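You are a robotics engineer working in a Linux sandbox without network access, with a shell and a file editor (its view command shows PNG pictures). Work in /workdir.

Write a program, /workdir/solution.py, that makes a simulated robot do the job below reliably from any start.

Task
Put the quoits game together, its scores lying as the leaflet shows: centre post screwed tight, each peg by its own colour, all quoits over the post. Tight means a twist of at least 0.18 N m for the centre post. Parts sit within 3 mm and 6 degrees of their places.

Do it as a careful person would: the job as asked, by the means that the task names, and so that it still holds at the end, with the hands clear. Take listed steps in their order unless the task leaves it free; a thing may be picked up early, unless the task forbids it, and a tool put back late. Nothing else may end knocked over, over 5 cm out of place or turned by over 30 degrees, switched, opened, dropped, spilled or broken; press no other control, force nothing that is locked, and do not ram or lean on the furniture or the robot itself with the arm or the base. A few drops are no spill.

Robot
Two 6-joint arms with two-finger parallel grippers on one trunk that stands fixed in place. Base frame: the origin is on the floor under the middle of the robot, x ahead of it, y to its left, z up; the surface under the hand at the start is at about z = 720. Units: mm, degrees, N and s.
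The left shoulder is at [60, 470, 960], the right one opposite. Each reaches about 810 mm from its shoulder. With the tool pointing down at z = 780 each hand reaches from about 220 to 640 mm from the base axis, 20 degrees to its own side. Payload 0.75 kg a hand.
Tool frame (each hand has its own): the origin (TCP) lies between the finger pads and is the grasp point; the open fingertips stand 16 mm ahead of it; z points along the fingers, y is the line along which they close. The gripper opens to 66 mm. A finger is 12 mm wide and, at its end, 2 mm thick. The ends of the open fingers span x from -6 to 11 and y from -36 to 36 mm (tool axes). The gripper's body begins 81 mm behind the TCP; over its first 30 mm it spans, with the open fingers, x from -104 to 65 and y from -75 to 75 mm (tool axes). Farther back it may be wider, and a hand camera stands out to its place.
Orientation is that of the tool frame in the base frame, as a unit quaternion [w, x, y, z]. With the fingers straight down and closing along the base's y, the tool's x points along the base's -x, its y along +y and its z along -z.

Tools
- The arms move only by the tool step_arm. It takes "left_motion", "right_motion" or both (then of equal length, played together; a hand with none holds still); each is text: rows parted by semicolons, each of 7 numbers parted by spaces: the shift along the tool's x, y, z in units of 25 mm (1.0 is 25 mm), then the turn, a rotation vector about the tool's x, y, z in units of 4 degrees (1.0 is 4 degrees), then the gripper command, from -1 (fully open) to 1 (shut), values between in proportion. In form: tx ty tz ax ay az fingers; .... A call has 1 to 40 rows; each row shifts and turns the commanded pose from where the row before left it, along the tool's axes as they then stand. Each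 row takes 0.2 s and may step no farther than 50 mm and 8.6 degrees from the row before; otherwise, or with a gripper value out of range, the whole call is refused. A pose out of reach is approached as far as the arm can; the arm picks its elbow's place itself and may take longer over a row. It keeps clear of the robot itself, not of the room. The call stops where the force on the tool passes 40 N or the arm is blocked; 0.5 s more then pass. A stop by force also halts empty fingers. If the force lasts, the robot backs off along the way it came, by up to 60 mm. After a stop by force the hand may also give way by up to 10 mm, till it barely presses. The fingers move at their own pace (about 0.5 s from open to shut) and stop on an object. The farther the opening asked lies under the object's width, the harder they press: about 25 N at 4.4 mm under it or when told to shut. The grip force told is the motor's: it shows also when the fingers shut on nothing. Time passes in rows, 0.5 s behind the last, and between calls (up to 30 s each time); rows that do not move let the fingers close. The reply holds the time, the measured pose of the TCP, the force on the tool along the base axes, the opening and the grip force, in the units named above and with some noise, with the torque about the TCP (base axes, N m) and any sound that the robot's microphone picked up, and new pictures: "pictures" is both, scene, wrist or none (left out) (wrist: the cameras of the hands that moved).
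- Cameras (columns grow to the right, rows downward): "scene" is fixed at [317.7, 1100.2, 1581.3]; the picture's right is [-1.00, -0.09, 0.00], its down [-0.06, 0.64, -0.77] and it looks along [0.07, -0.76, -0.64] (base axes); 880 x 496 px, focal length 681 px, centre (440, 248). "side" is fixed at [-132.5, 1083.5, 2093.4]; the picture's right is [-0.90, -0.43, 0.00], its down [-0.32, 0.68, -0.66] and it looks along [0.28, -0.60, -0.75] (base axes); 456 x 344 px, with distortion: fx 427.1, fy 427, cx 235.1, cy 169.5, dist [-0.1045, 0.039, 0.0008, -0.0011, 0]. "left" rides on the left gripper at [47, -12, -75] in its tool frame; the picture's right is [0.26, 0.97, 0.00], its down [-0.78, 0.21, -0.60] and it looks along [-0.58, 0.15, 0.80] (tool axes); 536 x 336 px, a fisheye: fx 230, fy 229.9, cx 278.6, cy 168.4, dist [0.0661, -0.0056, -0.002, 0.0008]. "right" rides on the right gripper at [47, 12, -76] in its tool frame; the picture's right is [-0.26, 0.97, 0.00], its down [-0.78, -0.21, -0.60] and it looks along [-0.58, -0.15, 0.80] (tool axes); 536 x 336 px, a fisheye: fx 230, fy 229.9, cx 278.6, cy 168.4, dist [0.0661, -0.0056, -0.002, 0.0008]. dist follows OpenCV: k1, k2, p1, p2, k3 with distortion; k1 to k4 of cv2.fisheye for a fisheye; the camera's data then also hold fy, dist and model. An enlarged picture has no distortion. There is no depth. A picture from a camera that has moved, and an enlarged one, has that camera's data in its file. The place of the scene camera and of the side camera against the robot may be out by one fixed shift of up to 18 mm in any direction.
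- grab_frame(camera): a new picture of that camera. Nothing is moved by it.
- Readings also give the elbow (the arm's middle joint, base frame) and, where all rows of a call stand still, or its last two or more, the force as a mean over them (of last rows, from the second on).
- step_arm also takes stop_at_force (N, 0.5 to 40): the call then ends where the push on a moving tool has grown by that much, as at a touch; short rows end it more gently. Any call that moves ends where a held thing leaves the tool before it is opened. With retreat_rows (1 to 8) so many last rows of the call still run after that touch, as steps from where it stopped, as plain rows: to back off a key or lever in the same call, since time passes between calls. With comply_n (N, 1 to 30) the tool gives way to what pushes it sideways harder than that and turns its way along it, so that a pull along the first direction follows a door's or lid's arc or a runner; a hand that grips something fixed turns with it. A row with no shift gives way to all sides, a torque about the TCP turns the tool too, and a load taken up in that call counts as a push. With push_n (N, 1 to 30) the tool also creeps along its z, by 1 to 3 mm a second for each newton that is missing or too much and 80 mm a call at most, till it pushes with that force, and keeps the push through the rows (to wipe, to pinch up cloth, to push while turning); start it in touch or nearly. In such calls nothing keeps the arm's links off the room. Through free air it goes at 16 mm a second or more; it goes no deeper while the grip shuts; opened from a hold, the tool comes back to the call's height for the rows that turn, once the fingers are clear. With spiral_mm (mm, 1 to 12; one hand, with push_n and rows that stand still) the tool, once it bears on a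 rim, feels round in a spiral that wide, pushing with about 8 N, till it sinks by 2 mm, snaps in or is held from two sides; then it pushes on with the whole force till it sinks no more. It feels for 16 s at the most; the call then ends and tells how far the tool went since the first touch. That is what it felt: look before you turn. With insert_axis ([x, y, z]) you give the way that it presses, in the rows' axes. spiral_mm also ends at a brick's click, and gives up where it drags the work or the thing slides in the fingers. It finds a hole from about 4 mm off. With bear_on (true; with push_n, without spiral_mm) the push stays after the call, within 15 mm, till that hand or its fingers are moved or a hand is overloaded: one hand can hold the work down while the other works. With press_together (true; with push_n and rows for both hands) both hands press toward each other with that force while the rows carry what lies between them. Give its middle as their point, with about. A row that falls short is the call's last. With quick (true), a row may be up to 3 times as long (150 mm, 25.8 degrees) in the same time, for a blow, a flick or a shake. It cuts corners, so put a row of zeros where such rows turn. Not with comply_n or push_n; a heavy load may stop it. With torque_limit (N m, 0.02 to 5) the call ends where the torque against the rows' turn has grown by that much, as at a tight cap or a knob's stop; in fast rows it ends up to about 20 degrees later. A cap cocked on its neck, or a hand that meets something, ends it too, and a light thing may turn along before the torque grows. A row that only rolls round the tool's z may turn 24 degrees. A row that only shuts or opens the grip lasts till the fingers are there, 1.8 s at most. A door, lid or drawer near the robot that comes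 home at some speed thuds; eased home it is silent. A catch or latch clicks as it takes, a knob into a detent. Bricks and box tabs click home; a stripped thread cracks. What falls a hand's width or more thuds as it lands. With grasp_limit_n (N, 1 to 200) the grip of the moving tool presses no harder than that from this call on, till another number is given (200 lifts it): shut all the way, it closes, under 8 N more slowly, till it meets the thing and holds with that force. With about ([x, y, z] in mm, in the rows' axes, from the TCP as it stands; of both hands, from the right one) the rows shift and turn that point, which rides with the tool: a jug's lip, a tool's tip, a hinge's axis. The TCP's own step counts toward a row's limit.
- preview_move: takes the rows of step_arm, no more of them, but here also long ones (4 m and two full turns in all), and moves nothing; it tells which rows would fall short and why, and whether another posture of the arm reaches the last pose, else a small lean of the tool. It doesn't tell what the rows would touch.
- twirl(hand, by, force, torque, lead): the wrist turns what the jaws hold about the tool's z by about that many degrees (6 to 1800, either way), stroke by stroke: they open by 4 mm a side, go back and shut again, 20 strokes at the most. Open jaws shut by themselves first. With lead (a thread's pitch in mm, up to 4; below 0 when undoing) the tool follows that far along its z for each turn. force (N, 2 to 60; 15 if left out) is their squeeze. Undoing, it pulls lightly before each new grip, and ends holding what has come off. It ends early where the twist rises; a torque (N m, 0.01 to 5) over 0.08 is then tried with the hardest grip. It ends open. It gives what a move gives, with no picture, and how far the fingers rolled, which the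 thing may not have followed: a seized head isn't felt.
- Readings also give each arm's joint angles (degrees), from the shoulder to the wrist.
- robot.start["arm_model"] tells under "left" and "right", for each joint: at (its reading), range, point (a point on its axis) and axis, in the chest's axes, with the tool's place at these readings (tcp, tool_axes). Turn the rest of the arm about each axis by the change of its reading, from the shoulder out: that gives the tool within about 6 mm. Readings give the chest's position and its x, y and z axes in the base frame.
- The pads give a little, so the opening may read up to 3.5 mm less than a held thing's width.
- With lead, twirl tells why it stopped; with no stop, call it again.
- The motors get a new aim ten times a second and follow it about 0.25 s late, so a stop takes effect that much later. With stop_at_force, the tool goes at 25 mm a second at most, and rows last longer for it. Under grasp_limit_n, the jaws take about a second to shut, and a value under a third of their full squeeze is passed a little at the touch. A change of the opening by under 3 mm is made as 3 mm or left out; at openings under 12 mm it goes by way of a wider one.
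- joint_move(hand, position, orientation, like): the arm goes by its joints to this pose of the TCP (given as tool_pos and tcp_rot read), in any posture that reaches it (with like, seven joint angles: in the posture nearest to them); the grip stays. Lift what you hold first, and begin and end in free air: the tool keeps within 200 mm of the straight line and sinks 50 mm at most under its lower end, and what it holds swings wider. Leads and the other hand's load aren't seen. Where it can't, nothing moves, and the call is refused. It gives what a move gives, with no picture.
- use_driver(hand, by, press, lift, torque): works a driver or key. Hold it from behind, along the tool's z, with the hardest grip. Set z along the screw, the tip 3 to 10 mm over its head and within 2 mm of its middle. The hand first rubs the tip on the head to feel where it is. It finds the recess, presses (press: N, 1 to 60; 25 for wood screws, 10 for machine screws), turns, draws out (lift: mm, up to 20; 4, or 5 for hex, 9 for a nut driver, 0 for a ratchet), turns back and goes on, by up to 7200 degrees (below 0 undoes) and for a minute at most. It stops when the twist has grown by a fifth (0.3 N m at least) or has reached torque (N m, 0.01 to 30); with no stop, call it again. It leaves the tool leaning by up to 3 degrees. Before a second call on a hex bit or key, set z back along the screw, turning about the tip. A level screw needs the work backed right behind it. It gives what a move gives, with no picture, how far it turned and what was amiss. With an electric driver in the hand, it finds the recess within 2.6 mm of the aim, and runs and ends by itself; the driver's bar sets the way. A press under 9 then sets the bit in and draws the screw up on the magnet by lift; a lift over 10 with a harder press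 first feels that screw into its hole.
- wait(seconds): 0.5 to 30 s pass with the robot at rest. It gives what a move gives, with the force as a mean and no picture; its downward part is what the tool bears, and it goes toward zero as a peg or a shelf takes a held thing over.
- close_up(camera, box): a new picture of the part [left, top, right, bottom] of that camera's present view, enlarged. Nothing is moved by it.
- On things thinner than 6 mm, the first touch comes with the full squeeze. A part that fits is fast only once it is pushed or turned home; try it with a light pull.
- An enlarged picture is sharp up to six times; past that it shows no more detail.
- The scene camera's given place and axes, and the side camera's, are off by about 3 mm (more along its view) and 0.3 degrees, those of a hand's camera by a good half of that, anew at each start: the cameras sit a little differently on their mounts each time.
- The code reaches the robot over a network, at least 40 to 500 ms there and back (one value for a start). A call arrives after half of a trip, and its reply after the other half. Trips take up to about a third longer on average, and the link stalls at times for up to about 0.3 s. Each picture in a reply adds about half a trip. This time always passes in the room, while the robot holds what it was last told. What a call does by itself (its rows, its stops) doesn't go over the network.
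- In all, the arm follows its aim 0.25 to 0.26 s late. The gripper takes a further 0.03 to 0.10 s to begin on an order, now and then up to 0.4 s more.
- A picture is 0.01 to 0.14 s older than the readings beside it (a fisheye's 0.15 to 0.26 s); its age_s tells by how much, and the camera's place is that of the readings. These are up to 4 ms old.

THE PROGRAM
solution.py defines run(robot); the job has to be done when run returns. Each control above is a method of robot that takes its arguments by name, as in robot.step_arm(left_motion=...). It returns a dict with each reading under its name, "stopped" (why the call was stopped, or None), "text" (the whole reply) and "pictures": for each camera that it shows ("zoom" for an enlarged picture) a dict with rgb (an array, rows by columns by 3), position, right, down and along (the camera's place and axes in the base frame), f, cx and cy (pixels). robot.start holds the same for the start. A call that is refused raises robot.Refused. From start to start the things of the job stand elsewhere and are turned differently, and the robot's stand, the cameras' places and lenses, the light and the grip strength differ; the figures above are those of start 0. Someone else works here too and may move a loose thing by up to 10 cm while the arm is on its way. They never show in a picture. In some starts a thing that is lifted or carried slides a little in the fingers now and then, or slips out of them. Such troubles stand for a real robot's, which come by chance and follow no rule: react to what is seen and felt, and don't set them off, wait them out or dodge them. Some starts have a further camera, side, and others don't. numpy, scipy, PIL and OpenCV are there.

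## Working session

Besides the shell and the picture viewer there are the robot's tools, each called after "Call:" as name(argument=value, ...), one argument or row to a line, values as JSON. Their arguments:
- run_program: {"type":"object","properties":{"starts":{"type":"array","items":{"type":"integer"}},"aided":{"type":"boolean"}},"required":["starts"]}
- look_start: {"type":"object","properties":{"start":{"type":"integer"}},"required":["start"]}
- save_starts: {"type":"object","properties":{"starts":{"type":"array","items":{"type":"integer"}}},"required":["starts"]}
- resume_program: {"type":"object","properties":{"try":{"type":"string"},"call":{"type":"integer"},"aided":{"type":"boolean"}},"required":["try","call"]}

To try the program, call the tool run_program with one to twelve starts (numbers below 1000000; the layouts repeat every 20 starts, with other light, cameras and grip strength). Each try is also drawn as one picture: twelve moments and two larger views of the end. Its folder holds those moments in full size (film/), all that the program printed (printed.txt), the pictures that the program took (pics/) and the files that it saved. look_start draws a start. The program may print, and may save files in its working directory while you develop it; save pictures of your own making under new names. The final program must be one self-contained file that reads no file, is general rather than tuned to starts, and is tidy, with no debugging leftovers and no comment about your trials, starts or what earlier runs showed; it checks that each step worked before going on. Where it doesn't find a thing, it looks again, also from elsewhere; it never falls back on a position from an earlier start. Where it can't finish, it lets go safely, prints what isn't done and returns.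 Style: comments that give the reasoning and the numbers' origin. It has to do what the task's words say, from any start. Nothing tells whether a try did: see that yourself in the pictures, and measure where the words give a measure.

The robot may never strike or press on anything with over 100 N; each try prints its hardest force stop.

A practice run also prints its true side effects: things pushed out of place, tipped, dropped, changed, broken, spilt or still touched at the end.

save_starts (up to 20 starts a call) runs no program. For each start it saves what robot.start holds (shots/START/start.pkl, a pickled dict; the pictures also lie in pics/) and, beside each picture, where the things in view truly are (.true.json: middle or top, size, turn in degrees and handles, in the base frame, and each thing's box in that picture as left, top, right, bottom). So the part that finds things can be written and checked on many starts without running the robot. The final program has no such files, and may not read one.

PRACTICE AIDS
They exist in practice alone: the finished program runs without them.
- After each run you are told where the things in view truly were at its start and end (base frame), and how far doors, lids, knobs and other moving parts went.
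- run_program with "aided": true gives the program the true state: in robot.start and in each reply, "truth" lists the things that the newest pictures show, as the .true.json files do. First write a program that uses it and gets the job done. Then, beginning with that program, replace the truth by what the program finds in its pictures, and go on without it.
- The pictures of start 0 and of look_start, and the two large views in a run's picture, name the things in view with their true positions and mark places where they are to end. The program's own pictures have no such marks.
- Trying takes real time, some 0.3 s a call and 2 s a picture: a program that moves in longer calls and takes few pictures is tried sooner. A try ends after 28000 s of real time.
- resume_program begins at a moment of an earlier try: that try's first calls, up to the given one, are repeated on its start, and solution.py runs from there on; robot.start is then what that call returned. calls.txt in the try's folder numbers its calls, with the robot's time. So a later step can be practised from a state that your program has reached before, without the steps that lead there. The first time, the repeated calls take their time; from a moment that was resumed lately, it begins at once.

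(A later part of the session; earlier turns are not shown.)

```bash
cd /workdir && cat parts/p4_world.py
```

```text
# ---------------------------------------------------------------------------------------------
# What is where. The joint readings are off by degrees and the parts fit within a millimetre, so
# one Kalman filter estimates the arms' errors, the cameras' mounts and all things' poses from the
# hand cameras' pictures. Hand and target are then known relative to each other.
# ---------------------------------------------------------------------------------------------

TABLE_HEIGHT = 720.0
# Standard deviations (x, y, z, then turns about them) of a pose ...
ANYWHERE = (40, 40, 0.3, 0.2, 0.2, 20)        # ... that lies flat on the table
NUDGED = (3, 3, 0.3, 0.2, 0.2, 2)             # ... that was just set down or worked on
PICTURE_FLOOR = (0.15, 0.15, 0.2, 0.1, 0.1, 0.06)  # ... from the best picture, as shapes are inexact
GATE = 45.0  # chi-square, 6 degrees of freedom: beyond this a thing is taken to have moved


class Filter:
    def __init__(self):
        self.x, self.P = np.zeros(0), np.zeros((0, 0))

    def claim(self, sigmas):
        """Adds unknowns and returns their slice."""
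        slot = slice(len(self.x), len(self.x) + len(sigmas))
        self.x, self.P = np.pad(self.x, (0, len(sigmas))), np.pad(self.P, (0, len(sigmas)))
        self.P[slot, slot] = np.diag(np.square(sigmas))
        return slot

    def carry(self, slot, J):
        """The slot's new errors are J times all the old errors."""
        F = np.eye(len(self.x))
        F[slot] = J
        self.P = F @ self.P @ F.T

    def update(self, measure, noise):
        """Iterated update; measure() gives a residual and its Jacobian. False if it fails the gate."""
        before = self.x
        for _ in range(3):
            residual, A = measure()
            innovation = A @ (self.x - before) - residual
            weights = np.linalg.inv(A @ self.P @ A.T + noise)
            gain = self.P @ A.T @ weights
            self.x = before + gain @ innovation
        if innovation @ weights @ innovation > GATE:
            self.x = before
            return False
        keep = np.eye(len(before)) - gain @ A
        self.P = keep @ self.P @ keep.T + gain @ noise @ gain.T
        return True


class Frame:
    """A pose relative to a parent frame, with six unknowns of the filter for its error."""

    def __init__(self, kalman, parent, local, sigmas):
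        self.kalman, self.parent, self.nominal, self.slot = kalman, parent, local, kalman.claim(sigmas)

    @property
    def local(self):
        return self.nominal @ twist(self.kalman.x[self.slot])

    @property
    def pose(self):
        return self.parent.pose @ self.local if self.parent else self.local

    def jacobian(self):
        """The twist of this frame for each of the filter's unknowns."""
        J = adjoint(inv(self.local)) @ self.parent.jacobian() if self.parent else np.zeros((6, len(self.kalman.x)))
        J[:, self.slot] += np.eye(6)
        return J

    def seen_from(self, other):
        """This frame's pose in the other, and the Jacobian of that."""
        M = inv(other.pose) @ self.pose
        return M, self.jacobian() - adjoint(inv(M)) @ other.jacobian()


class Tool:
    """A hand's true tool frame: the read joint angles, plus fixed offsets, plus a part that
    changes with posture (sag, play in the gears) and is forgotten over about 40 degrees."""

    OFFSETS = np.array([2.0, 1.5, 1.5, 3.0, 3.0, 5.0])
    WANDER = np.array([0.12, 0.15, 0.15, 0.3, 0.25, 0.3])

    def __init__(self, kalman, kinematics, read):
        self.kalman, self.kinematics, self.q = kalman, kinematics, kinematics.inverse(read)
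        self.offsets, self.wander = kalman.claim(self.OFFSETS), kalman.claim(self.WANDER)

    @property
    def error(self):
        return self.kalman.x[self.offsets] + self.kalman.x[self.wander]

    @property
    def pose(self):
        return self.kinematics.forward(self.q + self.error)

    def jacobian(self):
        back, J = inv(self.pose), np.zeros((6, len(self.kalman.x)))
        columns = [untwist(back @ self.kinematics.forward(self.q + self.error + 0.01 * e)) / 0.01 for e in np.eye(6)]
        J[:, self.offsets] = J[:, self.wander] = np.transpose(columns)
        return J

    def moved(self, read):
        q = self.kinematics.inverse(read)
        kept = np.exp(-np.linalg.norm(q - self.q) / 40)
        self.q, kalman = q, self.kalman
        kalman.x[self.wander] *= kept
        kalman.carry(self.wander, kept * np.eye(len(kalman.x))[self.wander])
        kalman.P[self.wander, self.wander] += np.diag((1 - kept ** 2) * self.WANDER ** 2)


class Thing(Frame):
    """stances are the poses in which it can rest on the table, at x = y = 0."""

    def __init__(self, kalman, name, shape, stances):
        super().__init__(kalman, None, np.eye(4), np.zeros(6))
        self.name, self.shape, self.stances = name, shape, stances
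        self.wooden = KINDS.index("wood") in shape.samples[:, 18]
        self.sightings = 0   # pictures that have shown it
        self.misses = 0      # pictures in a row that should have shown it here and didn't

    @property
    def known(self):
        return self.parent is not None

    def lineage(self):
        return [self] + (self.parent.lineage() if isinstance(self.parent, Thing) else [])

    def upright(self):
        return self.shape.round and self.pose[2, 2] > 0.7

    def resting(self):
        """The stance nearest to how it lies now."""
        return max(self.stances, key=lambda stance: stance[2, :3] @ self.pose[2, :3])

    def spread(self, sigmas, local):
        """Covariance of a twist of the pose local, from deviations along its parent's axes."""
        held = isinstance(self.parent, Tool)  # then it turns about the TCP, else about itself
        A = adjoint(inv(local) if held else pose(local[:3, :3].T)) * sigmas
        A[5] *= not self.shape.round
        return A @ A.T + 1e-6 * np.eye(6)

    def put(self, parent, local, sigmas):
        self.parent, self.nominal, self.misses = parent, local, 0
        self.kalman.x[self.slot] = 0
        self.kalman.carry(self.slot, 0)
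        self.loosen(sigmas)

    def loosen(self, sigmas):
        self.kalman.P[self.slot, self.slot] += self.spread(sigmas, self.local)


class View:
    """A picture, the frame of the camera that took it, and the things that may hide others."""

    def __init__(self, picture, camera, things):
        self.picture, self.camera, self.things = picture, camera, things

    def visibility(self, thing, M):
        """A test for points of a thing that is at about M: in the open, and hidden by no other?"""
        T, eye = self.camera.pose @ M, self.camera.pose[:3, 3]
        others = []
        for other in self.things:
            if other.known and other is not thing and not other.misses:
                # What is mounted on the thing goes wherever the thing is tried.
                place = T @ inv(thing.pose) @ other.pose if thing in other.lineage() else other.pose
                others.append((inv(place), other))

        def visible(points, pixels):
            shown = sample(self.picture.clear, pixels) > 0.9
            ends = apply(T, points)
            for back, other in others:
                # An edge is not hidden by what it rests on, but wood doesn't show before wood.
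                beyond, shape = 150 if thing.wooden and other.wooden else -5, other.shape
                start, stop = apply(back, eye), apply(back, ends + beyond * unit(ends - eye))
                near = np.linalg.norm(np.cross(unit(stop - start), shape.middle - start), axis=1) < shape.size + 2
                rows = np.flatnonzero(shown & near)
                for planes in shape.solids if len(rows) else ():
                    shown[rows] &= ~blocked(start, stop[rows], planes, 1.2)
            return shown
        return visible

    def fit(self, thing, M, spread):
        """Fits the thing's edges, seeking as far as spread lets them stray (3 sigma) in the picture."""
        stray = np.sqrt(np.trace(spread[:3, :3]) + np.trace(spread[3:, 3:]) * np.radians(thing.shape.size) ** 2)
        reach = 2 + 3 * stray * self.picture.focal[0] / np.linalg.norm(apply(M, thing.shape.middle))
        reaches = [r for r in (12, 7, 4) if r < 1.4 * reach] + [2.5, 2]
        return self.picture.fit(thing.shape, M, spread, self.visibility(thing, M), reaches)


class World:
    def __init__(self):
        self.kalman = kalman = Filter()
        self.table = Frame(kalman, None, shift(z=TABLE_HEIGHT), (0, 0, 2, 0.05, 0.05, 0))
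        flat = [np.eye(4)]
        self.lower = Thing(kalman, "lower bar", bar_shape(True, ("red", "blue")), flat)
        self.upper = Thing(kalman, "upper bar", bar_shape(False, ("yellow", "green")), flat)
        self.post = Thing(kalman, "centre post", post_shape(), [pose(ry(90), POST_RADIUS * UP)])
        in_rack = shift(z=BAR_HEIGHT - TENON_LENGTH)
        self.pegs = {c: Thing(kalman, c + " peg", peg_shape(c), [in_rack]) for c in COLOURS}
        self.quoits = [Thing(kalman, "quoit %d" % n, ring_shape(), [shift(z=ROPE_RADIUS)]) for n in (1, 2, 3)]
        self.rack = Thing(kalman, "rack", rack_shape(), flat)
        self.leaflet = Thing(kalman, "leaflet", leaflet_shape(), flat)
        self.kit = [self.lower, self.upper, *self.pegs.values(), self.post, *self.quoits]
        self.things = self.kit + [self.rack, self.leaflet]

    def absorb(self, frame, camera, fit):
        """Updates the filter with a fitted pose of the frame."""
        strength, axes = np.linalg.eigh(fit.H)
        root, axes = np.sqrt(strength[strength > 1e-4]), axes[:, strength > 1e-4]
        L = root[:, None] * axes.T

        def measure():
            M, J = frame.seen_from(camera)
            return L @ untwist(inv(fit.pose) @ M) + axes.T @ fit.g / root, L @ J
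        return self.kalman.update(measure, np.eye(len(L)) + (L * np.square(PICTURE_FLOOR)) @ L.T)

    def track(self, thing, view):
        """Refines a thing that is where it should be. True if so, False if it plainly isn't there,
        None if the picture doesn't show enough of that place."""
        M, J = thing.seen_from(view.camera)
        sight = apply(thing.pose, thing.shape.middle) - view.camera.pose[:3, 3]
        if np.linalg.norm(sight) > 150 and unit(sight)[2] > -0.45:  # far off and seen edge-on
            return None
        fit = view.fit(thing, M, J @ self.kalman.P @ J.T + np.diag(np.square(NUDGED)) / 25)
        if fit.in_view < 24:
            return None
        if fit.quality > 0.6 and self.absorb(thing, view.camera, fit):
            return True
        return False if fit.in_view > 45 else None

    def guesses(self, thing, view):
        """Resting poses, in the table's frame, that put the thing on patches of its colours."""
        picture, eye = view.picture, inv(self.table.pose) @ view.camera.pose
        grid = np.array(list(itertools.product((-6, 0, 6), (-6, 0, 6), (0,))))
        scored = []
        for (kind, mark), stance in itertools.product(thing.shape.marks, thing.stances):
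            upright = thing.shape.round and stance[2, 2] > 0.9
            moves = np.vstack([grid, 2 * grid, grid / 2]) if upright else grid
            for ray in picture.blobs(kind)[:12 if upright else 4] @ eye[:3, :3].T:
                if ray[2] > -0.4:  # flatter than 24 degrees: too far off for a fit
                    continue
                spot = eye[:3, 3] + ray * (apply(stance, mark)[2] - eye[2, 3]) / ray[2]
                tries = []
                for yaw in [0] if upright else range(0, 360, 12 if thing.shape.round else 4):
                    T = pose(rz(yaw)) @ stance
                    T[:3, 3] += spot - apply(T, mark)
                    scores = picture.agreement(thing.shape, inv(eye) @ T, moves @ eye[:3, :3], 4.0)
                    tries.append((scores.max(), shift(*moves[scores.argmax()]) @ T))
                scored.append(max(tries, key=lambda pair: pair[0]))
        return [T for score, T in sorted(scored, key=lambda pair: -pair[0]) if score > 0.4][:5]

    def search(self, thing, view):
        """Seeks a thing anywhere on the table in this picture, and moves it there if found."""
        table, J = self.table.seen_from(view.camera)
        twins = [t for t in self.quoits if thing in self.quoits and t is not thing and t.known and not t.misses]
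        found = []
        for local in self.guesses(thing, view):
            options = [local]
            if thing.shape.round and local[2, 2] < 0.5:  # a lying pin: which end is the dome?
                middle = shift(*thing.shape.middle)
                options.append(local @ middle @ pose(rx(180)) @ inv(middle))
            for option in options:
                A = adjoint(inv(option)) @ J
                spread = A @ self.kalman.P @ A.T + thing.spread((4, 4, 0.3, 0.2, 0.2, 4), option)
                fit = view.fit(thing, table @ option, spread)
                T = view.camera.pose @ fit.pose
                if (fit.in_view > 30 and fit.quality > 0.65 and self.within_reach(T)
                        and all(distance(T, t.pose) > RING_RADIUS for t in twins)):
                    found.append((fit.quality * min(fit.in_view, 80), fit, option))
        if not found:
            return False
        _, fit, local = max(found, key=lambda entry: entry[0])
        if thing.known and not thing.shape.round and self.absorb(thing, view.camera, fit):
            return True  # it was the camera's place that was off
        before = thing.parent, thing.nominal, thing.misses, self.kalman.x.copy(), self.kalman.P.copy()
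        thing.put(self.table, local, ANYWHERE)
        if self.absorb(thing, view.camera, fit):
            return True
        thing.parent, thing.nominal, thing.misses, self.kalman.x, self.kalman.P = before
        return False

    @staticmethod
    def within_reach(T):
        """Rules out like things on other tables: no arm gets farther out than this."""
        return 120 < T[0, 3] < 900 and abs(T[1, 3]) < 720

    def take_in(self, view):
        """Learns what a picture tells. Large things come first, as they best steady the camera."""
        for thing in self.kit + [self.rack]:
            there = self.track(thing, view) if thing.known else None
            lost = not thing.known or (thing.parent is self.table and (there is False or thing.misses))
            if not there and lost and thing is not self.rack and self.search(thing, view):
                there = True
            if there:
                thing.sightings, thing.misses = thing.sightings + 1, 0
            elif there is False:
                thing.misses += 1
        for one, other in itertools.combinations(self.quoits, 2):
            if one.parent is other.parent is self.table and distance(one.pose, other.pose) < RING_RADIUS:
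                other.parent = None  # the same quoit, found twice

    def fit_rack(self):
        """The rack lies centred under its row of pegs."""
        feet = np.array([peg.local[:3, 3] for peg in self.pegs.values()]) * (1, 1, 0)
        row = np.linalg.svd(feet - feet.mean(0))[2][0]
        self.rack.put(self.table, pose(rz(heading(row)), feet.mean(0)), NUDGED)

    def fit_leaflet(self, views):
        """Finds the leaflet, which faces the robot from behind the kit: first on a coarse grid,
        then on finer ones. views holds pairs of a picture and its camera's pose."""
        best, spans = np.array([640.0, 100.0, 0.0]), np.array([240.0, 420.0, 24.0])
        for step in (12.0, 4.0, 1.5):
            xs, ys, yaws = (np.arange(-span, span + 1e-6, size) + middle for middle, span, size
                            in zip(best, spans, (step, step, step / 3)))
            spots, middle = np.array(list(itertools.product(xs, ys, [0]))), np.array([*best[:2], 0])
            scores = np.array([sum(picture.agreement(self.leaflet.shape, inv(eye) @ self.table.pose @ pose(rz(yaw), middle),
                                                     (spots - middle) @ eye[:3, :3], step + 2) for picture, eye in views)
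                               for yaw in yaws])
            turn, spot = np.unravel_index(scores.argmax(), scores.shape)
            best, spans = np.array([*spots[spot, :2], yaws[turn]]), 1.5 * np.array([step, step, step / 3])
        self.leaflet.put(self.table, pose(rz(best[2]), (*best[:2], 0)), NUDGED)
        return scores.max() / len(views)

    def clearance(self, points, ignore=()):
        """Least distance of the points from the known things, counted up to 60 mm."""
        least = 60.0
        for thing in self.things:
            if thing.known and thing not in ignore:
                near = apply(inv(thing.pose), points)
                near = near[np.linalg.norm(near - thing.shape.middle, axis=1) < thing.shape.size + least]
                for planes in thing.shape.solids if len(near) else ():
                    least = min(least, (near @ planes[:, :3].T + planes[:, 3]).max(1).min())
        return least
```

```bash
cd /workdir && cat parts/p5_arm.py parts/p6_plan.py
```

```text
# ---------------------------------------------------------------------------------------------
# One arm: moving it to true poses, gripping, and looking with its camera.
# ---------------------------------------------------------------------------------------------

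class Setback(Exception):
    """A step did not go as planned; look again and start it anew."""


class Arm:
    PLATFORM_X, PLATFORM_Z = 184.0, 860.0  # the controller keeps the gripper out of this corner
    COLUMN = 125.0                         # and this far from the axis of the arm's own base
    FRICTION = np.array([0.35, 0.7, 0.35, 0.2, 0.1, 0.25])  # degrees by which each joint trails

    def __init__(self, robot, world, hand):
        start = robot.start
        self.robot, self.world, self.hand = robot, world, hand
        self.kinematics = Kinematics(start["arm_model"][hand], np.array(start["chest position"]))
        self.command = self.read_pose(start)
        self.synced = True             # is self.command exactly what the controller holds?
        self.lag = np.zeros(6)         # commanded less read joint angles: sag and friction
        self.sense = np.zeros(6)       # the way each joint last went
        self.opening = self.width = FULL_OPENING  # as ordered, and as read
        self.tint, self.parked = Picture.TABLE_TINT, False
        self.mount = inv(self.command) @ camera_pose(start["pictures"][hand])
        self.tool = Tool(world.kalman, self.kinematics, self.command)
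        self.camera = Frame(world.kalman, self.tool, self.mount, (2.5, 2.5, 2.5, 0.2, 0.2, 0.2))
        self.fingers = Frame(world.kalman, self.tool, np.eye(4), np.zeros(6))

    def read_pose(self, reply):
        return pose(Rotation.from_quat(np.roll(reply[self.hand + "_tcp_rot"], -1)).as_matrix(),
                    reply[self.hand + "_tool_pos"])

    @property
    def pose(self):
        return self.tool.pose

    @property
    def held(self):
        return next((thing for thing in self.world.kit if thing.parent is self.tool), None)

    # Looking

    def find_fingers(self, data):
        """The camera sits a few mm off its nominal mount; the fingertips in its picture tell how."""
        picture = Picture(data)
        picture.classify(self.tint)
        M, J = self.fingers.seen_from(self.camera)
        fit = picture.fit(gripper_shape(round(self.width)), M, J @ self.world.kalman.P @ J.T + 0.01 * np.eye(6),
                          lambda points, _: np.ones(len(points), bool), (9, 4, 2, 2))
        return fit.quality > 0.7 and self.world.absorb(self.fingers, self.camera, fit)

    def look(self, data=None):
        data = data or self.robot.grab_frame(camera=self.hand)["pictures"][self.hand]
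        self.tool.moved(camera_pose(data) @ inv(self.mount))
        picture = Picture(data)
        picture.mask(inv(self.camera.local), gripper_shape(round(self.width)).solids[:4])
        self.tint = picture.classify(self.tint)
        view = View(picture, self.camera, self.world.things)
        self.world.take_in(view)
        return view

    # Calls to the robot

    def note(self, reply):
        self.reply, self.width, self.parked = reply, reply[self.hand + "_width"], False
        self.tool.moved(self.read_pose(reply))
        return reply

    def lose_command(self):
        """After a stop or a yielding move the controller's aim is only known to be near the tool."""
        self.command, self.synced = self.kinematics.forward(self.tool.q + self.lag), False
        self.sense[:] = 0

    def play(self, path, **options):
        """Runs commanded joint angles as rows. Returns why the robot stopped early, or None."""
        grip = 1 - 2 * self.opening / FULL_OPENING
        for first in range(0, len(path), 40):
            rows = []
            for q in path[first:first + 40]:
                T = self.kinematics.forward(q)
                rows.append(" ".join("%.5f" % v for v in (*untwist(inv(self.command) @ T) / np.repeat([25, 4], 3), grip)))
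                self.command = T
            reply = self.note(self.robot.step_arm(**{self.hand + "_motion": "; ".join(rows)}, **options))
            if reply["stopped"] or "push_n" in options:
                self.lose_command()
            if reply["stopped"]:
                return reply["stopped"]
        return None

    def run(self, path):
        """A move through free air."""
        before = self.tool.q
        stopped = self.play(path)
        if stopped:
            raise Setback("the %s arm stopped: %s" % (self.hand, stopped))
        went = self.tool.q - before
        self.sense = np.where(abs(went) > 0.15, np.sign(went), self.sense)

    @property
    def aim(self):
        return self.kinematics.inverse(self.command)

    def sync(self):
        """A joint move to where the hand is makes the controller's aim known again."""
        if not self.synced:
            quaternion = np.roll(Rotation.from_matrix(self.command[:3, :3]).as_quat(), 1)
            self.note(self.robot.joint_move(hand=self.hand, position=self.command[:3, 3].tolist(),
                                            orientation=quaternion.tolist(), like=np.insert(self.aim, 2, 0).tolist()))
            self.synced, self.lag = True, self.aim - self.tool.q

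    def set_fingers(self, opening, **options):
        self.opening = opening
        self.play([self.aim] * 4, **options)

    # Paths, as lists of true joint angles

    def joints(self, T):
        return self.kinematics.inverse(T, spare=4.0)

    @staticmethod
    def rows(A, B, stride):
        """Rows needed from A to B: stride mm each, and turns well within the 8.6 degrees allowed."""
        return max(distance(A, B) / stride, np.linalg.norm(rotvec(A[:3, :3].T @ B[:3, :3])) / 7)

    def line(self, A, B, stride):
        n, move = int(self.rows(A, B, stride)) + 1, untwist(inv(A) @ B)
        return [self.joints(A @ twist(move * k / n)) for k in range(1, n + 1)]

    def arc(self, a, b, stride):
        """Straight in joint space, which keeps off the joints' limits."""
        poses = [self.kinematics.forward(q) for q in np.linspace(a, b, 9)]
        n = int(8 * max(self.rows(A, B, stride) for A, B in zip(poses, poses[1:]))) + 1
        return list(np.linspace(a, b, n + 1)[1:])

    def commands(self, path, lag=None):
        return [q - self.tool.error + (self.lag if lag is None else lag) for q in path]

    def cloud(self, opening, load=None):
        """Points on the gripper and on its load (a thing and its pose), in the tool frame."""
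        points = gripper_shape(round(opening)).cloud
        return np.vstack([points, apply(load[1], load[0].shape.cloud)]) if load else points

    def in_range(self, T, reserve=8.0):
        return 170 < np.linalg.norm(self.kinematics.wrist(T)) < self.kinematics.stretch - reserve

    def reaches(self, T, reserve=8.0):
        """Can the arm take this pose, with some mm and degrees in reserve for corrections?"""
        k = self.kinematics
        if not self.in_range(T, reserve):
            return False
        q = k.inverse(T) - self.tool.error
        if (q < k.low + reserve).any() or (q > k.high - reserve).any() or q[4] < 15:  # a straight wrist is singular
            return False
        return self.off_body(q, reserve / 2)

    def off_body(self, read, margin):
        points = apply(self.kinematics.forward(read), gripper_shape(FULL_OPENING).cloud)
        return not (((points[:, 0] < self.PLATFORM_X + margin) & (points[:, 2] < self.PLATFORM_Z + margin)).any()
                    or np.linalg.norm((points - self.kinematics.shoulder)[:, :2], axis=1).min() < self.COLUMN + margin)

    def room(self, path, points):
        """Least clearance along a path, from the things, the table and the platform."""
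        least, table = 60.0, self.world.table.pose[2, 3]
        for q in path:
            read = q - self.tool.error
            if not (self.off_body(read, 0) and (self.kinematics.low < read).all() and (read < self.kinematics.high).all()):
                return -1.0
            there = apply(self.kinematics.forward(q), points)
            least = min(least, there[:, 2].min() - table, self.world.clearance(there, [self.held]))
        return least

    def travel(self, goal, opening=None):
        """Goes up, across and down to the goal, as low as leaves 25 mm of room on the way across."""
        held, start = self.held, self.pose
        points = self.cloud(max(self.width, opening or 0), held and (held, held.local))
        routes = []
        for height in (0, 840, 880, 920, 960, 1000, 1050):
            A, B = (shift(z=max(0, height - T[2, 3])) @ T for T in (start, goal))
            rise, fall = self.line(start, A, 20), self.line(B, goal, 20)
            a, b = self.joints(A), self.joints(B)
            # The TCP goes straight, or else the arm folds in on the way to get round the leaflet.
            straight = [self.joints(pose(self.kinematics.forward(a + s * (b - a))[:3, :3], (A + s * (B - A))[:3, 3]))
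                        for s in (1 / 3, 2 / 3)]
            for via in (straight, [], [(a + b) / 2 + (0, -25, 30, 0, 0, 0)]):
                corners = [a, *via, b]
                across = [q for one, other in zip(corners, corners[1:]) for q in self.arc(one, other, 32)]
                room = self.room([a] + across, points)
                routes.append((room, rise, across, fall))
                if room > 25:
                    break
            if room > 25:
                break
        room, rise, across, fall = max(routes, key=lambda route: route[0])
        if room < 5:
            raise Setback("no clear way for the %s arm" % self.hand)
        opening = self.opening if opening is None else opening
        if not self.synced or opening != self.opening:
            self.run(self.commands(rise))
            self.sync()
            self.opening, rise = opening, []
        # A repeated row at each corner lets the arm, which trails by a row, get there.
        self.run(self.commands(rise + rise[-1:] + across + across[-1:] + fall + fall[-1:]))
        self.lag = self.aim - self.tool.q

    def error(self, goal, point):
        """How far the tool is from the goal: mm at a point of the tool frame, and degrees."""
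        T = self.pose
        return apply(goal, point) - apply(T, point), rotvec(goal[:3, :3] @ T[:3, :3].T)

    def settle(self, goal, point, tolerance):
        """Brings the tool to goal(), looking anew each time. Every joint arrives going the way it
        will go in the descent that follows, so that its friction is already taken up. The joints
        stick and slip by about 0.1 degree, so the approach is repeated, with the mean lag so far,
        till one lands well."""
        lags = []
        for attempt in range(9):
            T = goal()
            offset, turn = self.error(T, point)
            allowed = tolerance * (1 + attempt / 8)
            if lags and np.linalg.norm(offset * (1, 1, 0.3)) < allowed and np.linalg.norm(turn) < 0.3 + allowed / 2:
                break
            if np.linalg.norm(offset) > 30 or np.linalg.norm(turn) > 12:
                raise Setback("the target is no longer under the hand")
            way = np.where(self.joints(shift(z=-20) @ T) > self.joints(T), 1.0, -1.0)
            lag = np.mean(lags, axis=0) if lags else self.lag + (way - self.sense) * self.FRICTION
            aim, back = self.commands([self.joints(T)], lag)[0], way * (2 * self.FRICTION + 0.9)
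            self.run(self.arc(self.aim, aim - back, 20) + [aim - back * (k / 6) ** 2 for k in range(6, -1, -1)] + [aim])
            lags.append(aim - self.tool.q)
            self.sense, self.lag = way, np.mean(lags, axis=0)
            self.look()
        return np.linalg.norm(offset[:2])

    def slide(self, goal, stride=8.0, **options):
        """A short straight move from where the tool is, with the lag it has now."""
        path = self.commands(self.line(self.pose, goal, stride))
        before, stopped = self.tool.q, self.play(path + path[-1:], **options)
        sense = np.where(abs(self.tool.q - before) > 0.15, np.sign(self.tool.q - before), self.sense)
        self.lag, self.sense = self.lag + (sense - self.sense) * self.FRICTION, sense
        return stopped
# ---------------------------------------------------------------------------------------------
# Choosing an arm, a grip and a place.
# ---------------------------------------------------------------------------------------------

PAD = np.array([2.5, 0.0, 8.0])  # middle of the part of the fingers that bears, in the tool frame

# tool: the tool's pose in the thing's frame. opening: of the fingers before and after the hold.
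Grip = collections.namedtuple("Grip", "cost tool opening")
Move = collections.namedtuple("Move", "arm grip place")


def low_grip(point, yaw, lean, floor):
    """A tool pose with its pads over the point and its lowest corner at the height floor."""
    R = looking_down(yaw, lean)
    tips = [(x, 0, FINGERTIP) for x in FINGER_AT_TIP[:2]]
    return pose(R, (*(point - R @ PAD)[:2], floor - (tips @ R.T)[:, 2].min()))


def lean_cost(lean):
    return (lean / 15) ** 2


class Planner:
    def __init__(self, world, arms):
        self.world, self.arms = world, arms
        self.area = None   # edges of the part of the table that is known to be there
        self.site = None   # the lower bar's pose in the finished game, in the table's frame

    def grips(self, thing, T, purpose):
        """Ways to hold the thing when it is at T, the most sure-footed first."""
        world, floor, options = self.world, self.world.table.pose[2, 3], []
        if thing in (world.lower, world.upper):
            # 44 mm from the middle the fingers just clear the other bar; for a mere carry the
            # upper bar is best held at its balance point.
            spots = (-44, 44, -60, 60) if purpose == "fit" else (-36, 36, -60, 60, *[0] * (thing is world.upper))
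            for spot, flip, lean in itertools.product(spots, (0, 180), (0, 12, -12, 24, -24, 36)):
                tool = low_grip(apply(T, (spot, 0, 0)), heading(T[:, 0]) + flip, lean, floor + 5)
                options.append((lean_cost(lean) + (spot / 30) ** 2, tool, 62))
        elif thing in world.quoits:
            for yaw, lean in itertools.product(range(0, 360, 15), (0, 15, -15, 30, -30)):
                options.append((lean_cost(lean), low_grip(T[:3, 3], yaw, lean, floor + 1.0), 35))
        else:
            radius, length = (POST_RADIUS, POST_LENGTH) if thing is world.post else (PEG_RADIUS, PEG_LENGTH)
            if T[2, 2] > 0.7:
                leans = (0,) if purpose == "screw" else (0, 10, -10, 20, 30)
                for yaw, lean in itertools.product(range(0, 360, 15), leans):
                    R = looking_down(yaw, lean)
                    tool = pose(R, apply(T, (length - radius - 16) * UP) - R @ PAD)
                    options.append((lean_cost(lean), tool, 2 * radius + 18))
            else:
                # To stand a pin up, the hand leans toward its foot and ends leaning the other way.
                ways = ([(180, 40), (180, 30), (0, -28), (180, 20), (0, -20)] if purpose == "stand"
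                        else itertools.product((0, 180), (0, 15, -15, 30)))
                spot = length - radius - 16 if purpose == "stand" else length / 2
                for flip, lean in ways:
                    tool = low_grip(apply(T, spot * UP), heading(T[:, 2]) + flip, lean, floor + 3)
                    options.append((lean_cost(45 * (purpose == "stand") - abs(lean)), tool, 2 * radius + 22))
        return sorted((Grip(cost, inv(T) @ tool, opening) for cost, tool, opening in options), key=lambda g: g.cost)

    def strain(self, arm, T, opening, ignore, hover):
        """A cost for working at the tool pose T and hover mm above it; None where it can't be done."""
        if not (arm.reaches(T) and arm.reaches(shift(z=hover) @ T, 4.0)):
            return None
        points = apply(T, arm.cloud(opening))
        body = points[apply(inv(T), points)[:, 2] < -40]
        room = min(self.world.clearance(np.vstack([points, points + hover * UP]), ignore),
                   body[:, 2].min() - self.world.table.pose[2, 3])
        if room < 4:
            return None
        k = arm.kinematics
        q = k.inverse(T)
        # A stretched arm is stiff along itself and sags; a wound-up wrist has no roll to spare.
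        return (3 * ramp(room, 20, 4) + 3 * ramp(np.linalg.norm(k.wrist(T)), k.stretch - 50, k.stretch - 8)
                + (q[5] / 150) ** 2 + 2 * ramp(q[4], 40, 15))

    def direct(self, thing, T, places, purpose, ignore=(), arms=None):
        """The best single move of a thing at T to one of the places, and its cost."""
        best = np.inf, None
        for grip, arm in itertools.product(self.grips(thing, T, purpose), arms or self.arms):
            if grip.cost + 0.7 >= best[0]:  # no later grip can be much better
                break
            spots = [place for place in places if arm.in_range(place @ grip.tool)]
            pick = self.strain(arm, T @ grip.tool, grip.opening, [thing], 35) if spots else None
            for place in spots if pick is not None and grip.cost + pick < best[0] else ():
                put = self.strain(arm, place @ grip.tool, grip.opening, [thing, *ignore], 45)
                if put is not None and grip.cost + pick + put < best[0]:
                    best = grip.cost + pick + put, Move(arm, grip, place)
        return best

    def relayed(self, thing, places, purpose, ignore=()):
        """The next move toward one of the places: straight there, or else to a spot on the table
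        from where another grip or the other arm gets it there."""
        cost, move = self.direct(thing, thing.pose, places, purpose, ignore)
        best, found = (cost, move), 0
        if cost > 9:  # as bad as handling it twice
            between = (thing.pose[:3, 3] + places[0][:3, 3]) / 2
            for variants in self.spots(thing, thing.resting(), between)[:40]:
                for T in variants[:1] if thing.upright() else variants:
                    first, move = self.direct(thing, thing.pose, variants if thing.upright() else [T], "carry")
                    total = first + 5 + (self.direct(thing, T, places, purpose, ignore)[0] if move else np.inf)
                    found += total < np.inf
                    if total < best[0]:
                        best = total, move
                if found > 8:
                    break
        return best[1]

    def mark_area(self):
        """The table reaches at least as far as the things that were found on it, and its edges
        run square to the leaflet and the rack."""
        world = self.world
        axes = rz(np.mean([heading(world.leaflet.local[:, 0]), heading(world.rack.local[:, 0]) % 180 - 90]))[:2, :2]
        feet = np.vstack([apply(t.pose, t.shape.cloud)[:, :2] for t in world.things if t.known])
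        low, high = (feet @ axes).min(0), (feet @ axes).max(0)
        self.area = lambda points: np.minimum(points[..., :2] @ axes - low, high - points[..., :2] @ axes).min(-1)

    def cross_lines(self, T):
        """Points along the middle lines of both bars, for a lower bar at T."""
        along = np.linspace(-BAR_HALF + 10, BAR_HALF - 10, 14)[:, None]
        return apply(T, np.vstack([along * (1, 0, 0), along * (0, 1, 0)]) + 12 * UP)

    def gap_to_cross(self, T, points):
        return np.linalg.norm(self.cross_lines(T)[:, None, :2] - points[:, :2], axis=2).min() - BAR_WIDTH / 2

    def in_the_way(self, T, moving):
        """The loose things that a cross at T would come too near."""
        world = self.world
        loose = [world.post, *world.quoits] + [world.upper] * moving
        return [t for t in loose if t.parent is world.table and self.gap_to_cross(T, apply(t.pose, t.shape.cloud)) < 14]

    def spots(self, thing, stance, near):
        """Free places on the table, the nearest to a point first; each a list of turned variants."""
        world, found = self.world, []
        site = world.lower.pose if world.upper.parent is world.lower else self.site
        grid = np.array(list(itertools.product(range(270, 640, 30), range(-330, 520, 30), [0])))
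        upright = thing.shape.round and stance[2, 2] > 0.7
        for point in grid[np.argsort(np.linalg.norm((grid - near)[:, :2], axis=1))]:
            variants = []
            for yaw in range(0, 360, 30):
                T = pose(rz(yaw)) @ stance
                T = world.table.pose @ shift(*(point - apply(T, thing.shape.middle) * (1, 1, 0))) @ T
                points = apply(T, thing.shape.cloud[::3])
                if (upright and variants) or (
                        self.area(points).min() > 0 and world.clearance(points, [thing]) > 24
                        and (site is None or thing is world.lower or self.gap_to_cross(site, points) > 24)):
                    variants.append(T)
                elif upright:
                    break
            found += [variants] * bool(variants)
            if len(found) >= 60:
                break
        return found

    def sites(self):
        """Poses for the lower bar, the best first. The arm by the rack must reach all four holes
        with its fingers down, and the other arm should get to the post with the quoits."""
        world = self.world
        near, far = sorted((arm.kinematics for arm in self.arms),
                           key=lambda k: np.linalg.norm(k.shoulder - world.rack.pose[:3, 3]))
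        loose = [t for t in world.kit if t not in world.pegs.values()]
        grid = itertools.product(range(320, 580, 20), range(-60, 340, 20), range(0, 90, 15))
        rated = []
        for T in [world.lower.pose] + [world.table.pose @ pose(rz(yaw), (x, y, 0)) for x, y, yaw in grid]:
            moving = bool(distance(T, world.lower.pose) > 0)
            holes = apply(T, [(HOLE_AT, 0, 0), (-HOLE_AT, 0, 0), (0, HOLE_AT, 0), (0, -HOLE_AT, 0)])
            farthest = np.linalg.norm((holes - near.shoulder)[:, :2], axis=1).max()
            if farthest > near.stretch + 10 or holes[:, 0].min() < 250 or self.area(holes).min() < 0:
                continue
            room = world.clearance(self.cross_lines(T), loose) - BAR_WIDTH / 2
            if room < 15:
                continue
            across = np.linalg.norm((T[:3, 3] - far.shoulder)[:2])
            cost = (3 * moving + 8 * ramp(farthest, near.stretch - 60, near.stretch + 10)
                    + 4 * ramp(holes[:, 0].min(), 285, 250) + 4 * ramp(room, 38, 15)
                    + 5 * ramp(across, far.stretch + 10, far.stretch + 80) + 2 * len(self.in_the_way(T, moving)))
            rated.append((cost, moving, T))
        return sorted(rated, key=lambda entry: entry[0])
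```

```bash
cd /workdir && cat parts/p7_job.py; cat src/dev.py src/core.py src/replay.py src/crop.py solution.py
```

```text
# ---------------------------------------------------------------------------------------------
# Handling the parts.
# ---------------------------------------------------------------------------------------------

class Hands:
    """Looking for things, taking them and setting them down, with either arm."""

    IN_HAND = (1.5, 0.4, 1.5, 1.0, 3.0, 1.0)  # the pads fix y and the turns about x and z

    def __init__(self, robot):
        self.robot, self.world = robot, World()
        self.arms = [Arm(robot, self.world, hand) for hand in ("left", "right")]
        self.planner = Planner(self.world, self.arms)

    def park(self, arm):
        if not arm.parked:
            arm.travel(pose(looking_down(0), (300, np.sign(arm.kinematics.shoulder[1]) * 540, 1000)))
            arm.parked = True

    def free(self, arm):
        """Gets the other arm out of this arm's way."""
        for other in self.arms:
            if other is not arm:
                self.park(other)

    def sweep(self, arm, stations):
        """Pictures from above; stations are x, y (toward the arm's side), yaw and lean."""
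        side, views = np.sign(arm.kinematics.shoulder[1]), []
        for x, y, yaw, lean in stations:
            arm.travel(pose(looking_down(side * yaw, lean), (x, side * y, 1000)), FULL_OPENING)
            views.append((arm.look().picture, arm.camera.pose))
        self.park(arm)
        return views

    def survey(self):
        world, views = self.world, []
        for arm in self.arms:
            arm.find_fingers(self.robot.start["pictures"][arm.hand])
            arm.look(self.robot.start["pictures"][arm.hand])
        for arm in self.arms[::-1]:
            views += self.sweep(arm, [(330, 100, 0, -12), (370, 120, -20, 22), (370, 330, 0, 22), (330, 340, 20, -12)])
        dbg("leaflet", world.fit_leaflet(views), world.leaflet.pose[:3, 3], heading(world.leaflet.pose[:, 0]))
        world.fit_rack()
        self.planner.mark_area()

    def look_at(self, point, away=200.0, turn=0.0, arms=None):
        """Points a hand camera at a point from that far away; turn asks for another side."""
        options = []
        for arm, yaw, lean in itertools.product(arms or self.arms, range(0, 360, 30), (0, 15, -15, 30, 45)):
            R = looking_down(yaw, lean)
            T = pose(R, point - away * R[:, 2])
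            strain = self.planner.strain(arm, T, FULL_OPENING, [arm.held], 0)
            if strain is not None:
                side = wrap(yaw - turn - heading(point - arm.kinematics.shoulder))
                options.append((strain + lean_cost(lean) / 3 + (side / 45) ** 2 + arm.parked, arm, T))
        if not options:
            raise Setback("no camera gets to see there")
        _, arm, T = min(options, key=lambda option: option[0])
        self.free(arm)
        arm.travel(T, None if arm.held else FULL_OPENING)
        return arm.look()

    def seek(self, thing):
        """Looks for a thing that is not where it was, first there and then all over the table."""
        for turn in (0, 90, -90) if thing.known else ():
            if thing.misses:
                self.look_at(apply(thing.pose, thing.shape.middle), 270, turn)

    def take(self, thing, move):
        arm, grip = move.arm, move.grip
        planned = thing.pose @ grip.tool

        def goal(height=0.0):
            T = thing.pose @ grip.tool
            if thing.misses or distance(T, planned) > 15 or np.linalg.norm(untwist(inv(T) @ planned)[3:]) > 8:
                raise Setback("the %s is not where it was" % thing.name)
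            return shift(z=height) @ T

        dbg("TAKE", thing.name, arm.hand, grip.cost, untwist(grip.tool), arm.joints(planned))
        self.free(arm)
        arm.travel(goal(100), FULL_OPENING)
        arm.look()
        arm.opening = grip.opening
        arm.slide(goal(32), 15)
        arm.look()
        arm.settle(lambda: goal(32), PAD, 1.3)
        arm.slide(goal())
        arm.look()
        offset, _ = arm.error(goal(), PAD)
        # The closing fingers centre the thing; along x and z it stays where it is.
        slip = untwist(inv(arm.pose) @ thing.pose @ grip.tool) * (1, 0, 1, 0, 1, 0)
        arm.set_fingers(52 if thing in self.world.quoits else 0)
        dbg("closed", arm.width, arm.reply[arm.hand + "_grip_force"], arm.reply["stopped"])
        thing.put(arm.tool, twist(slip) @ inv(grip.tool), self.IN_HAND)
        before = thing.local
        dbg("lift", arm.slide(shift(z=45) @ arm.pose), arm.width)
        thing.loosen(self.IN_HAND)
        arm.look()
        dbg("in hand", untwist(thing.local @ inv(before)))

    def hover(self, arm, thing, place, height, point, tolerance):
        """Brings the held thing to that height over place()."""
        def goal():
            return shift(z=height) @ place() @ inv(thing.local)

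        arm.travel(shift(z=55) @ goal())
        thing.loosen(self.IN_HAND)
        arm.look()
        arm.slide(goal(), 15)
        arm.look()
        return arm.settle(goal, apply(thing.local, point), tolerance)

    def let_go(self, arm, thing, move, parent, local, sigmas):
        arm.set_fingers(move.grip.opening)
        thing.put(parent, local, sigmas)
        arm.slide(shift(z=70) @ arm.pose, 10)
        arm.look()

    def set_down(self, thing, move):
        arm, world = move.arm, self.world
        local = inv(world.table.pose) @ move.place
        dbg("SET DOWN", thing.name, move.place[:3, 3], arm.joints(move.place @ move.grip.tool))
        self.hover(arm, thing, lambda: world.table.pose @ local, 18, (0, 0, 0), 1.5)
        dbg("down", arm.slide(shift(z=-2) @ world.table.pose @ local @ inv(thing.local), 4))
        arm.error(world.table.pose @ local @ inv(thing.local), apply(thing.local, (0, 0, 0)))
        self.let_go(arm, thing, move, world.table, local, NUDGED)

    def bring(self, thing, places, purpose, ignore=()):
        """Takes the thing in a grip that gets it to one of the places, by way of the table if need be."""
        for _ in range(3):
            options = places()
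            move = self.planner.relayed(thing, options, purpose, ignore)
            if move is None:
                raise Setback("no arm can move the %s" % thing.name)
            self.take(thing, move)
            if any(move.place is place for place in options):
                return move
            self.set_down(thing, move)
        raise Setback("the %s doesn't get within reach" % thing.name)


class Job(Hands):
    def place_lower_bar(self):
        world, planner = self.world, self.planner
        cost, moving, site = planner.sites()[0]
        dbg("site", cost, moving, site[:3, 3], heading(site[:, 0]))
        planner.site = site
        for thing in planner.in_the_way(site, moving):
            spots = [T for variants in planner.spots(thing, thing.resting(), thing.pose[:3, 3])[:8] for T in variants]
            self.set_down(thing, self.bring(thing, lambda: spots, "carry"))
        if moving:
            self.set_down(world.lower, self.bring(world.lower, lambda: [site @ pose(rz(a)) for a in (0, 90, 180, 270)], "carry"))
        planner.site = world.lower.pose

    def join_bars(self):
        lower, upper, seat = self.world.lower, self.world.upper, pose(rz(90))
        move = self.bring(upper, lambda: [lower.pose @ seat], "fit")
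        arm = move.arm
        dbg("JOIN")
        self.hover(arm, upper, lambda: lower.pose @ seat, 44, (0, 0, 0), 0.5)
        for height in (22, -3):
            dbg("down", height, arm.slide(shift(z=height) @ lower.pose @ seat @ inv(upper.local), 4), arm.reply[arm.hand + "_contact_force"])
            arm.look()
            dbg("   at", untwist(inv(lower.pose @ seat) @ upper.pose))
        self.let_go(arm, upper, move, lower, seat, (1, 1, 5, 1, 2, 2))
        dbg("seated", untwist(inv(seat) @ upper.local))

    def stand_post(self):
        world, planner, post = self.world, self.planner, self.world.post
        spots = []
        for variants in planner.spots(post, np.eye(4), post.pose[:3, 3]):
            if len(spots) < 72 and planner.direct(post, variants[0], self.post_seats(), "screw")[0] < 3:
                spots += variants
        move = self.bring(post, lambda: spots, "stand")
        post.stances = [post.stances[0], np.eye(4)]
        self.set_down(post, move)

    def post_seats(self):
        return [self.world.lower.pose @ pose(rz(a), BAR_HEIGHT * UP) for a in range(0, 360, 15)]

    def screw_post(self):
        world, post, lower = self.world, self.world.post, self.world.lower
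        if not post.upright():
            self.stand_post()
        move = self.bring(post, self.post_seats, "screw")
        arm, seat = move.arm, inv(lower.pose) @ move.place
        dbg("SCREW")
        self.hover(arm, post, lambda: lower.pose @ seat, 28, (0, 0, 0), 0.7)
        for height in (18, 12, 7):
            dbg("down", height, arm.slide(shift(z=height) @ lower.pose @ seat @ inv(post.local), 3), arm.reply[arm.hand + "_contact_force"])
            arm.look()
            dbg("   at", untwist(inv(lower.pose @ seat) @ post.pose))
        post.put(lower, inv(lower.pose) @ post.pose, (1, 1, 3, 1, 1, 1))
        for k in range(4):
            r = arm.note(self.robot.twirl(hand=arm.hand, by=1440, lead=STUD_PITCH))
            dbg(r["text"][:420].replace("\n", " | "), r["stopped"])
            post.loosen((1, 1, 5, 1, 1, 1))
            lower.loosen(NUDGED)
            arm.look()
            dbg("   post", untwist(inv(seat) @ post.local), "tool", untwist(inv(lower.pose) @ arm.pose), arm.width, heading(lower.pose[:, 0]))
            if r["stopped"]:
                break
        arm.lose_command()
        self.let_go(arm, post, move, lower, seat, (1, 1, 5, 1, 1, 1))
        dbg("seated", untwist(inv(seat) @ post.local))

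    def peg_seat(self, colour):
        x, y = {"red": (-1, 0), "blue": (1, 0), "yellow": (0, -1), "green": (0, 1)}[colour]
        return shift(x * HOLE_AT, y * HOLE_AT, BAR_HEIGHT - TENON_LENGTH)

    def plant_peg(self, colour):
        peg, lower = self.world.pegs[colour], self.world.lower
        move = self.bring(peg, lambda: [lower.pose @ self.peg_seat(colour) @ pose(rz(a)) for a in range(0, 360, 15)], "fit")
        arm, seat = move.arm, inv(lower.pose) @ move.place
        dbg("PLANT")
        self.hover(arm, peg, lambda: lower.pose @ seat, 28, (0, 0, 0), 0.7)
        for height in (18, 12, 6, -4):
            dbg("down", height, arm.slide(shift(z=height) @ lower.pose @ seat @ inv(peg.local), 3), arm.reply[arm.hand + "_contact_force"])
            peg.loosen((0.5, 0.2, 1, 0.5, 1, 0))
            arm.look()
            dbg("   at", untwist(inv(lower.pose @ seat) @ peg.pose))
        self.let_go(arm, peg, move, lower, seat, (1, 1, 5, 2, 2, 1))
        dbg("seated", untwist(inv(seat) @ peg.local))

    def ring_post(self, quoit):
        world, lower = self.world, self.world.lower
        level = BAR_HEIGHT + ROPE_RADIUS * (1 + 2 * sum(q.parent is lower for q in world.quoits))
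        above = max(level + 2, 41)
        move = self.bring(quoit, lambda: [lower.pose @ pose(rz(a), above * UP) for a in range(0, 360, 15)], "fit",
                          [world.post, *world.quoits])
        arm, seat = move.arm, inv(lower.pose) @ move.place
        dbg("RING")
        self.hover(arm, quoit, lambda: lower.pose @ seat, 150 - above, (0, 0, 0), 1.2)
        for height in (50, 0):
            dbg("down", height, arm.slide(shift(z=height) @ lower.pose @ seat @ inv(quoit.local), 8), arm.reply[arm.hand + "_contact_force"], arm.width)
            arm.look()
            dbg("   at", untwist(inv(lower.pose @ seat) @ quoit.pose))
        self.let_go(arm, quoit, move, lower, shift(z=level), (2, 2, 2, 2, 2, 1))
        dbg("seated", untwist(quoit.local))

    def attempt(self, step, *arguments):
        for _ in range(3):
            try:
                return step(*arguments)
            except Setback as why:
                dbg("SETBACK", why)
                if any(arm.held for arm in self.arms):
                    raise
                for thing in self.world.kit:
                    if thing.misses and thing.parent is self.world.table:
                        self.seek(thing)
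# development hooks: overlays, logs
import sys; sys.path.insert(0,'/workdir/src')
import core, pickle, os, time
from core import *
def overlay(W,view,S=1.5):
    p=view.picture; im=cv2.resize(p.image[...,::-1].astype('u1'),None,fx=S,fy=S,interpolation=cv2.INTER_CUBIC)
    for t in W.things:
        if t.known:
            M=inv(view.camera.pose)@t.pose; pts=t.shape.edges(inv(M)[:3,3])[0]; px=p.project(apply(M,pts)); v=view.visibility(t,M)(pts,px)
            for u in px[v]: cv2.circle(im,tuple(((u+.5)*S).astype(int)),0,(0,0,255) if t.misses else (255,0,255),-1)
    return im
class Rec:
    """wraps the robot, records calls and replies"""
    def __init__(s,robot): s.r=robot; s.start=robot.start; s.Refused=robot.Refused; s.log=[('start',{},robot.start)]; s.truth=robot.start.get('truth'); s.n=0
    def __getattr__(s,name):
        def f(**k):
            s.n+=1
            try: r=getattr(s.r,name)(**k)
            except s.Refused as e: s.log.append((name,k,('refused',str(e)))); raise
            s.log.append((name,k,r)); s.truth=r.get('truth') or s.truth; s.clock=r.get('clock',0) or s.__dict__.get('clock',0); return r
        return f
    def save(s):
        for _,_,r in s.log:
            if isinstance(r,dict):
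                for p in (r.get('pictures') or {}).values():
                    if isinstance(p['rgb'],np.ndarray): p['rgb']=cv2.imencode('.png',p['rgb'])[1].tobytes()
        pickle.dump(s.log,open('log.pkl','wb'))
def loadlog(f):
    L=pickle.load(open(f,'rb'))
    for _,_,r in L:
        if isinstance(r,dict):
            for p in (r.get('pictures') or {}).values(): p['rgb']=cv2.imdecode(np.frombuffer(p['rgb'],'u1'),1)
    return L
class Replay:
    class Refused(Exception): pass
    class End(BaseException): pass
    def __init__(s,f): s.log=loadlog(f); s.start=s.log[0][2]; s.n=0
    def __getattr__(s,name):
        def f(**k):
            s.n+=1
            if s.n>=len(s.log) or s.log[s.n][0]!=name: print('replay ends at',s.n,name); raise Replay.End()
            r=s.log[s.n][2]
            if isinstance(r,tuple): raise s.Refused(r[1])
            return r
        return f
LOG=None; SHOTS=True
def dbg(*a):
    global LOG
    if LOG is None: LOG=open('dbg.txt','w')
    print(*[round(float(x),2) if isinstance(x,(float,np.floating)) else x for x in a],file=LOG); LOG.flush()
core.dbg=dbg
_look=Arm.look; _track=World.track; _search=World.search; _fit=View.fit; _absorb=World.absorb
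notes=[]; last={}
def fit(s,t,M,sp):
    f=_fit(s,t,M,sp); last['f']=f; last['gate']=''; return f
def absorb(s,t,c,f):
    r=_absorb(s,t,c,f); last['gate']='' if r else 'GATE'; return r
def nm(t): return t.name[:3] if t.name[0]!='q' else 'q'+t.name[-1]
def track(s,t,v):
    last['f']=None; r=_track(s,t,v); f=last['f']
    if f and f.in_view>=24: notes.append('%s:%d/%.2f%s%s'%(nm(t),f.in_view,f.quality,last['gate'],{True:'',False:'!',None:'?'}[r]))
    return r
def search(s,t,v):
    r=_search(s,t,v)
    if r: notes.append('FOUND-%s%s'%(nm(t),apply(t.pose,t.shape.middle).round()))
    return r
def look(s,data=None):
    notes.clear(); v=_look(s,data); n=s.robot.n
    tag='%03d%s'%(n,s.hand[0]); dbg('  look',tag,*notes)
    if SHOTS: os.makedirs('ov',exist_ok=True); cv2.imwrite('ov/%s.jpg'%tag,overlay(s.world,v),[1,88])
    return v
Arm.look=look; World.track=track; World.search=search; View.fit=fit; World.absorb=absorb
_err=Arm.error
def error(s,g,p):
    o,t=_err(s,g,p); dbg('  err',o,t); return o,t
Arm.error=error
def compare(W,rob):
    for t in W.things:
        if t.known and rob.truth:
            c=apply(t.pose,t.shape.middle); key=t.name.split()[0]
            c2=[u for u in rob.truth if key in u['name'] and ('peg' in u['name'])==('peg' in t.name)]
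            if c2:
                u=min(c2,key=lambda u:np.linalg.norm(c-u['centre'])); dbg('   cmp',t.name,c.round(1),'true',u['centre'],'yaw %.1f'%heading(t.pose[:,0]),u['yaw'],u['tilt'])
_play=Arm.play
JOINTS=False
def play(s,path,**k):
    a0,q0=s.aim,s.tool.q; r=_play(s,path,**k)
    if JOINTS: dbg('     n%d'%len(path),'back',path[min(1,len(path)-1)]-a0,'daim',path[-1]-a0,'dq',s.tool.q-q0,'lag',path[-1]-s.tool.q)
    return r
Arm.play=play
import glob
for _f in sorted(glob.glob('/workdir/parts/p*.py')): exec(compile(open(_f).read(),_f,'exec'))
np.set_printoptions(precision=2,suppress=True,linewidth=200)
PAL=dict(table=(170,130,90),paper=(255,255,255),wood=(90,170,230),post=(20,60,130),red=(0,0,255),blue=(255,0,0),green=(0,170,0),yellow=(0,255,255))
def classimg(p):
    o=np.zeros(p.image.shape,'f4')
    for k,m in zip(KINDS,p.maps): o=o*(1-m[...,None])+m[...,None]*np.array(PAL[k])
    return (o*(0.25+0.75*p.clear[...,None])).astype('u1')
def readT(r,h): return pose(Rotation.from_quat(np.roll(r[h+'_tcp_rot'],-1)).as_matrix(),r[h+'_tool_pos'])
import sys,os; sys.path.insert(0,'/workdir'); sys.path.insert(0,'/workdir/src')
import dev, solution
f=os.path.abspath(sys.argv[1]); os.makedirs('/tmp/rp',exist_ok=True); os.chdir('/tmp/rp'); os.system('rm -rf ov')
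dev.JOINTS=len(sys.argv)>2
rob=dev.Rec(dev.Replay(f+'/log.pkl'))
try: solution.go(rob)
except dev.Replay.End: pass
import sys,cv2; sys.path.insert(0,'/workdir/src'); import mont,glob
# crop.py dir cols scale x0 y0 x1 y1 tags...
d,cols,sc=sys.argv[1],int(sys.argv[2]),float(sys.argv[3]); x0,y0,x1,y1=map(int,sys.argv[4:8]); ims=[]
for t in sys.argv[8:]:
    f=glob.glob('%s/ov/%03d?.jpg'%(d,int(t)))[0]; im=cv2.imread(f)[y0:y1,x0:x1].copy(); cv2.putText(im,t,(4,16),0,.5,(0,255,255),1); ims.append(im)
mont.mont(ims,'/workdir/v/a.png',cols,sc)
import sys; sys.path.insert(0,'/workdir/src')
from dev import *
def run(robot):
    rob=Rec(robot)
    try: go(rob)
    finally: rob.save()
def go(rob):
    J=Job(rob); J.survey()
    J.attempt(J.place_lower_bar)
    J.attempt(J.join_bars)
    J.attempt(J.screw_post)
    for c in COLOURS: J.attempt(J.plant_peg,c)
    for q in J.world.quoits: J.attempt(J.ring_post,q)
```

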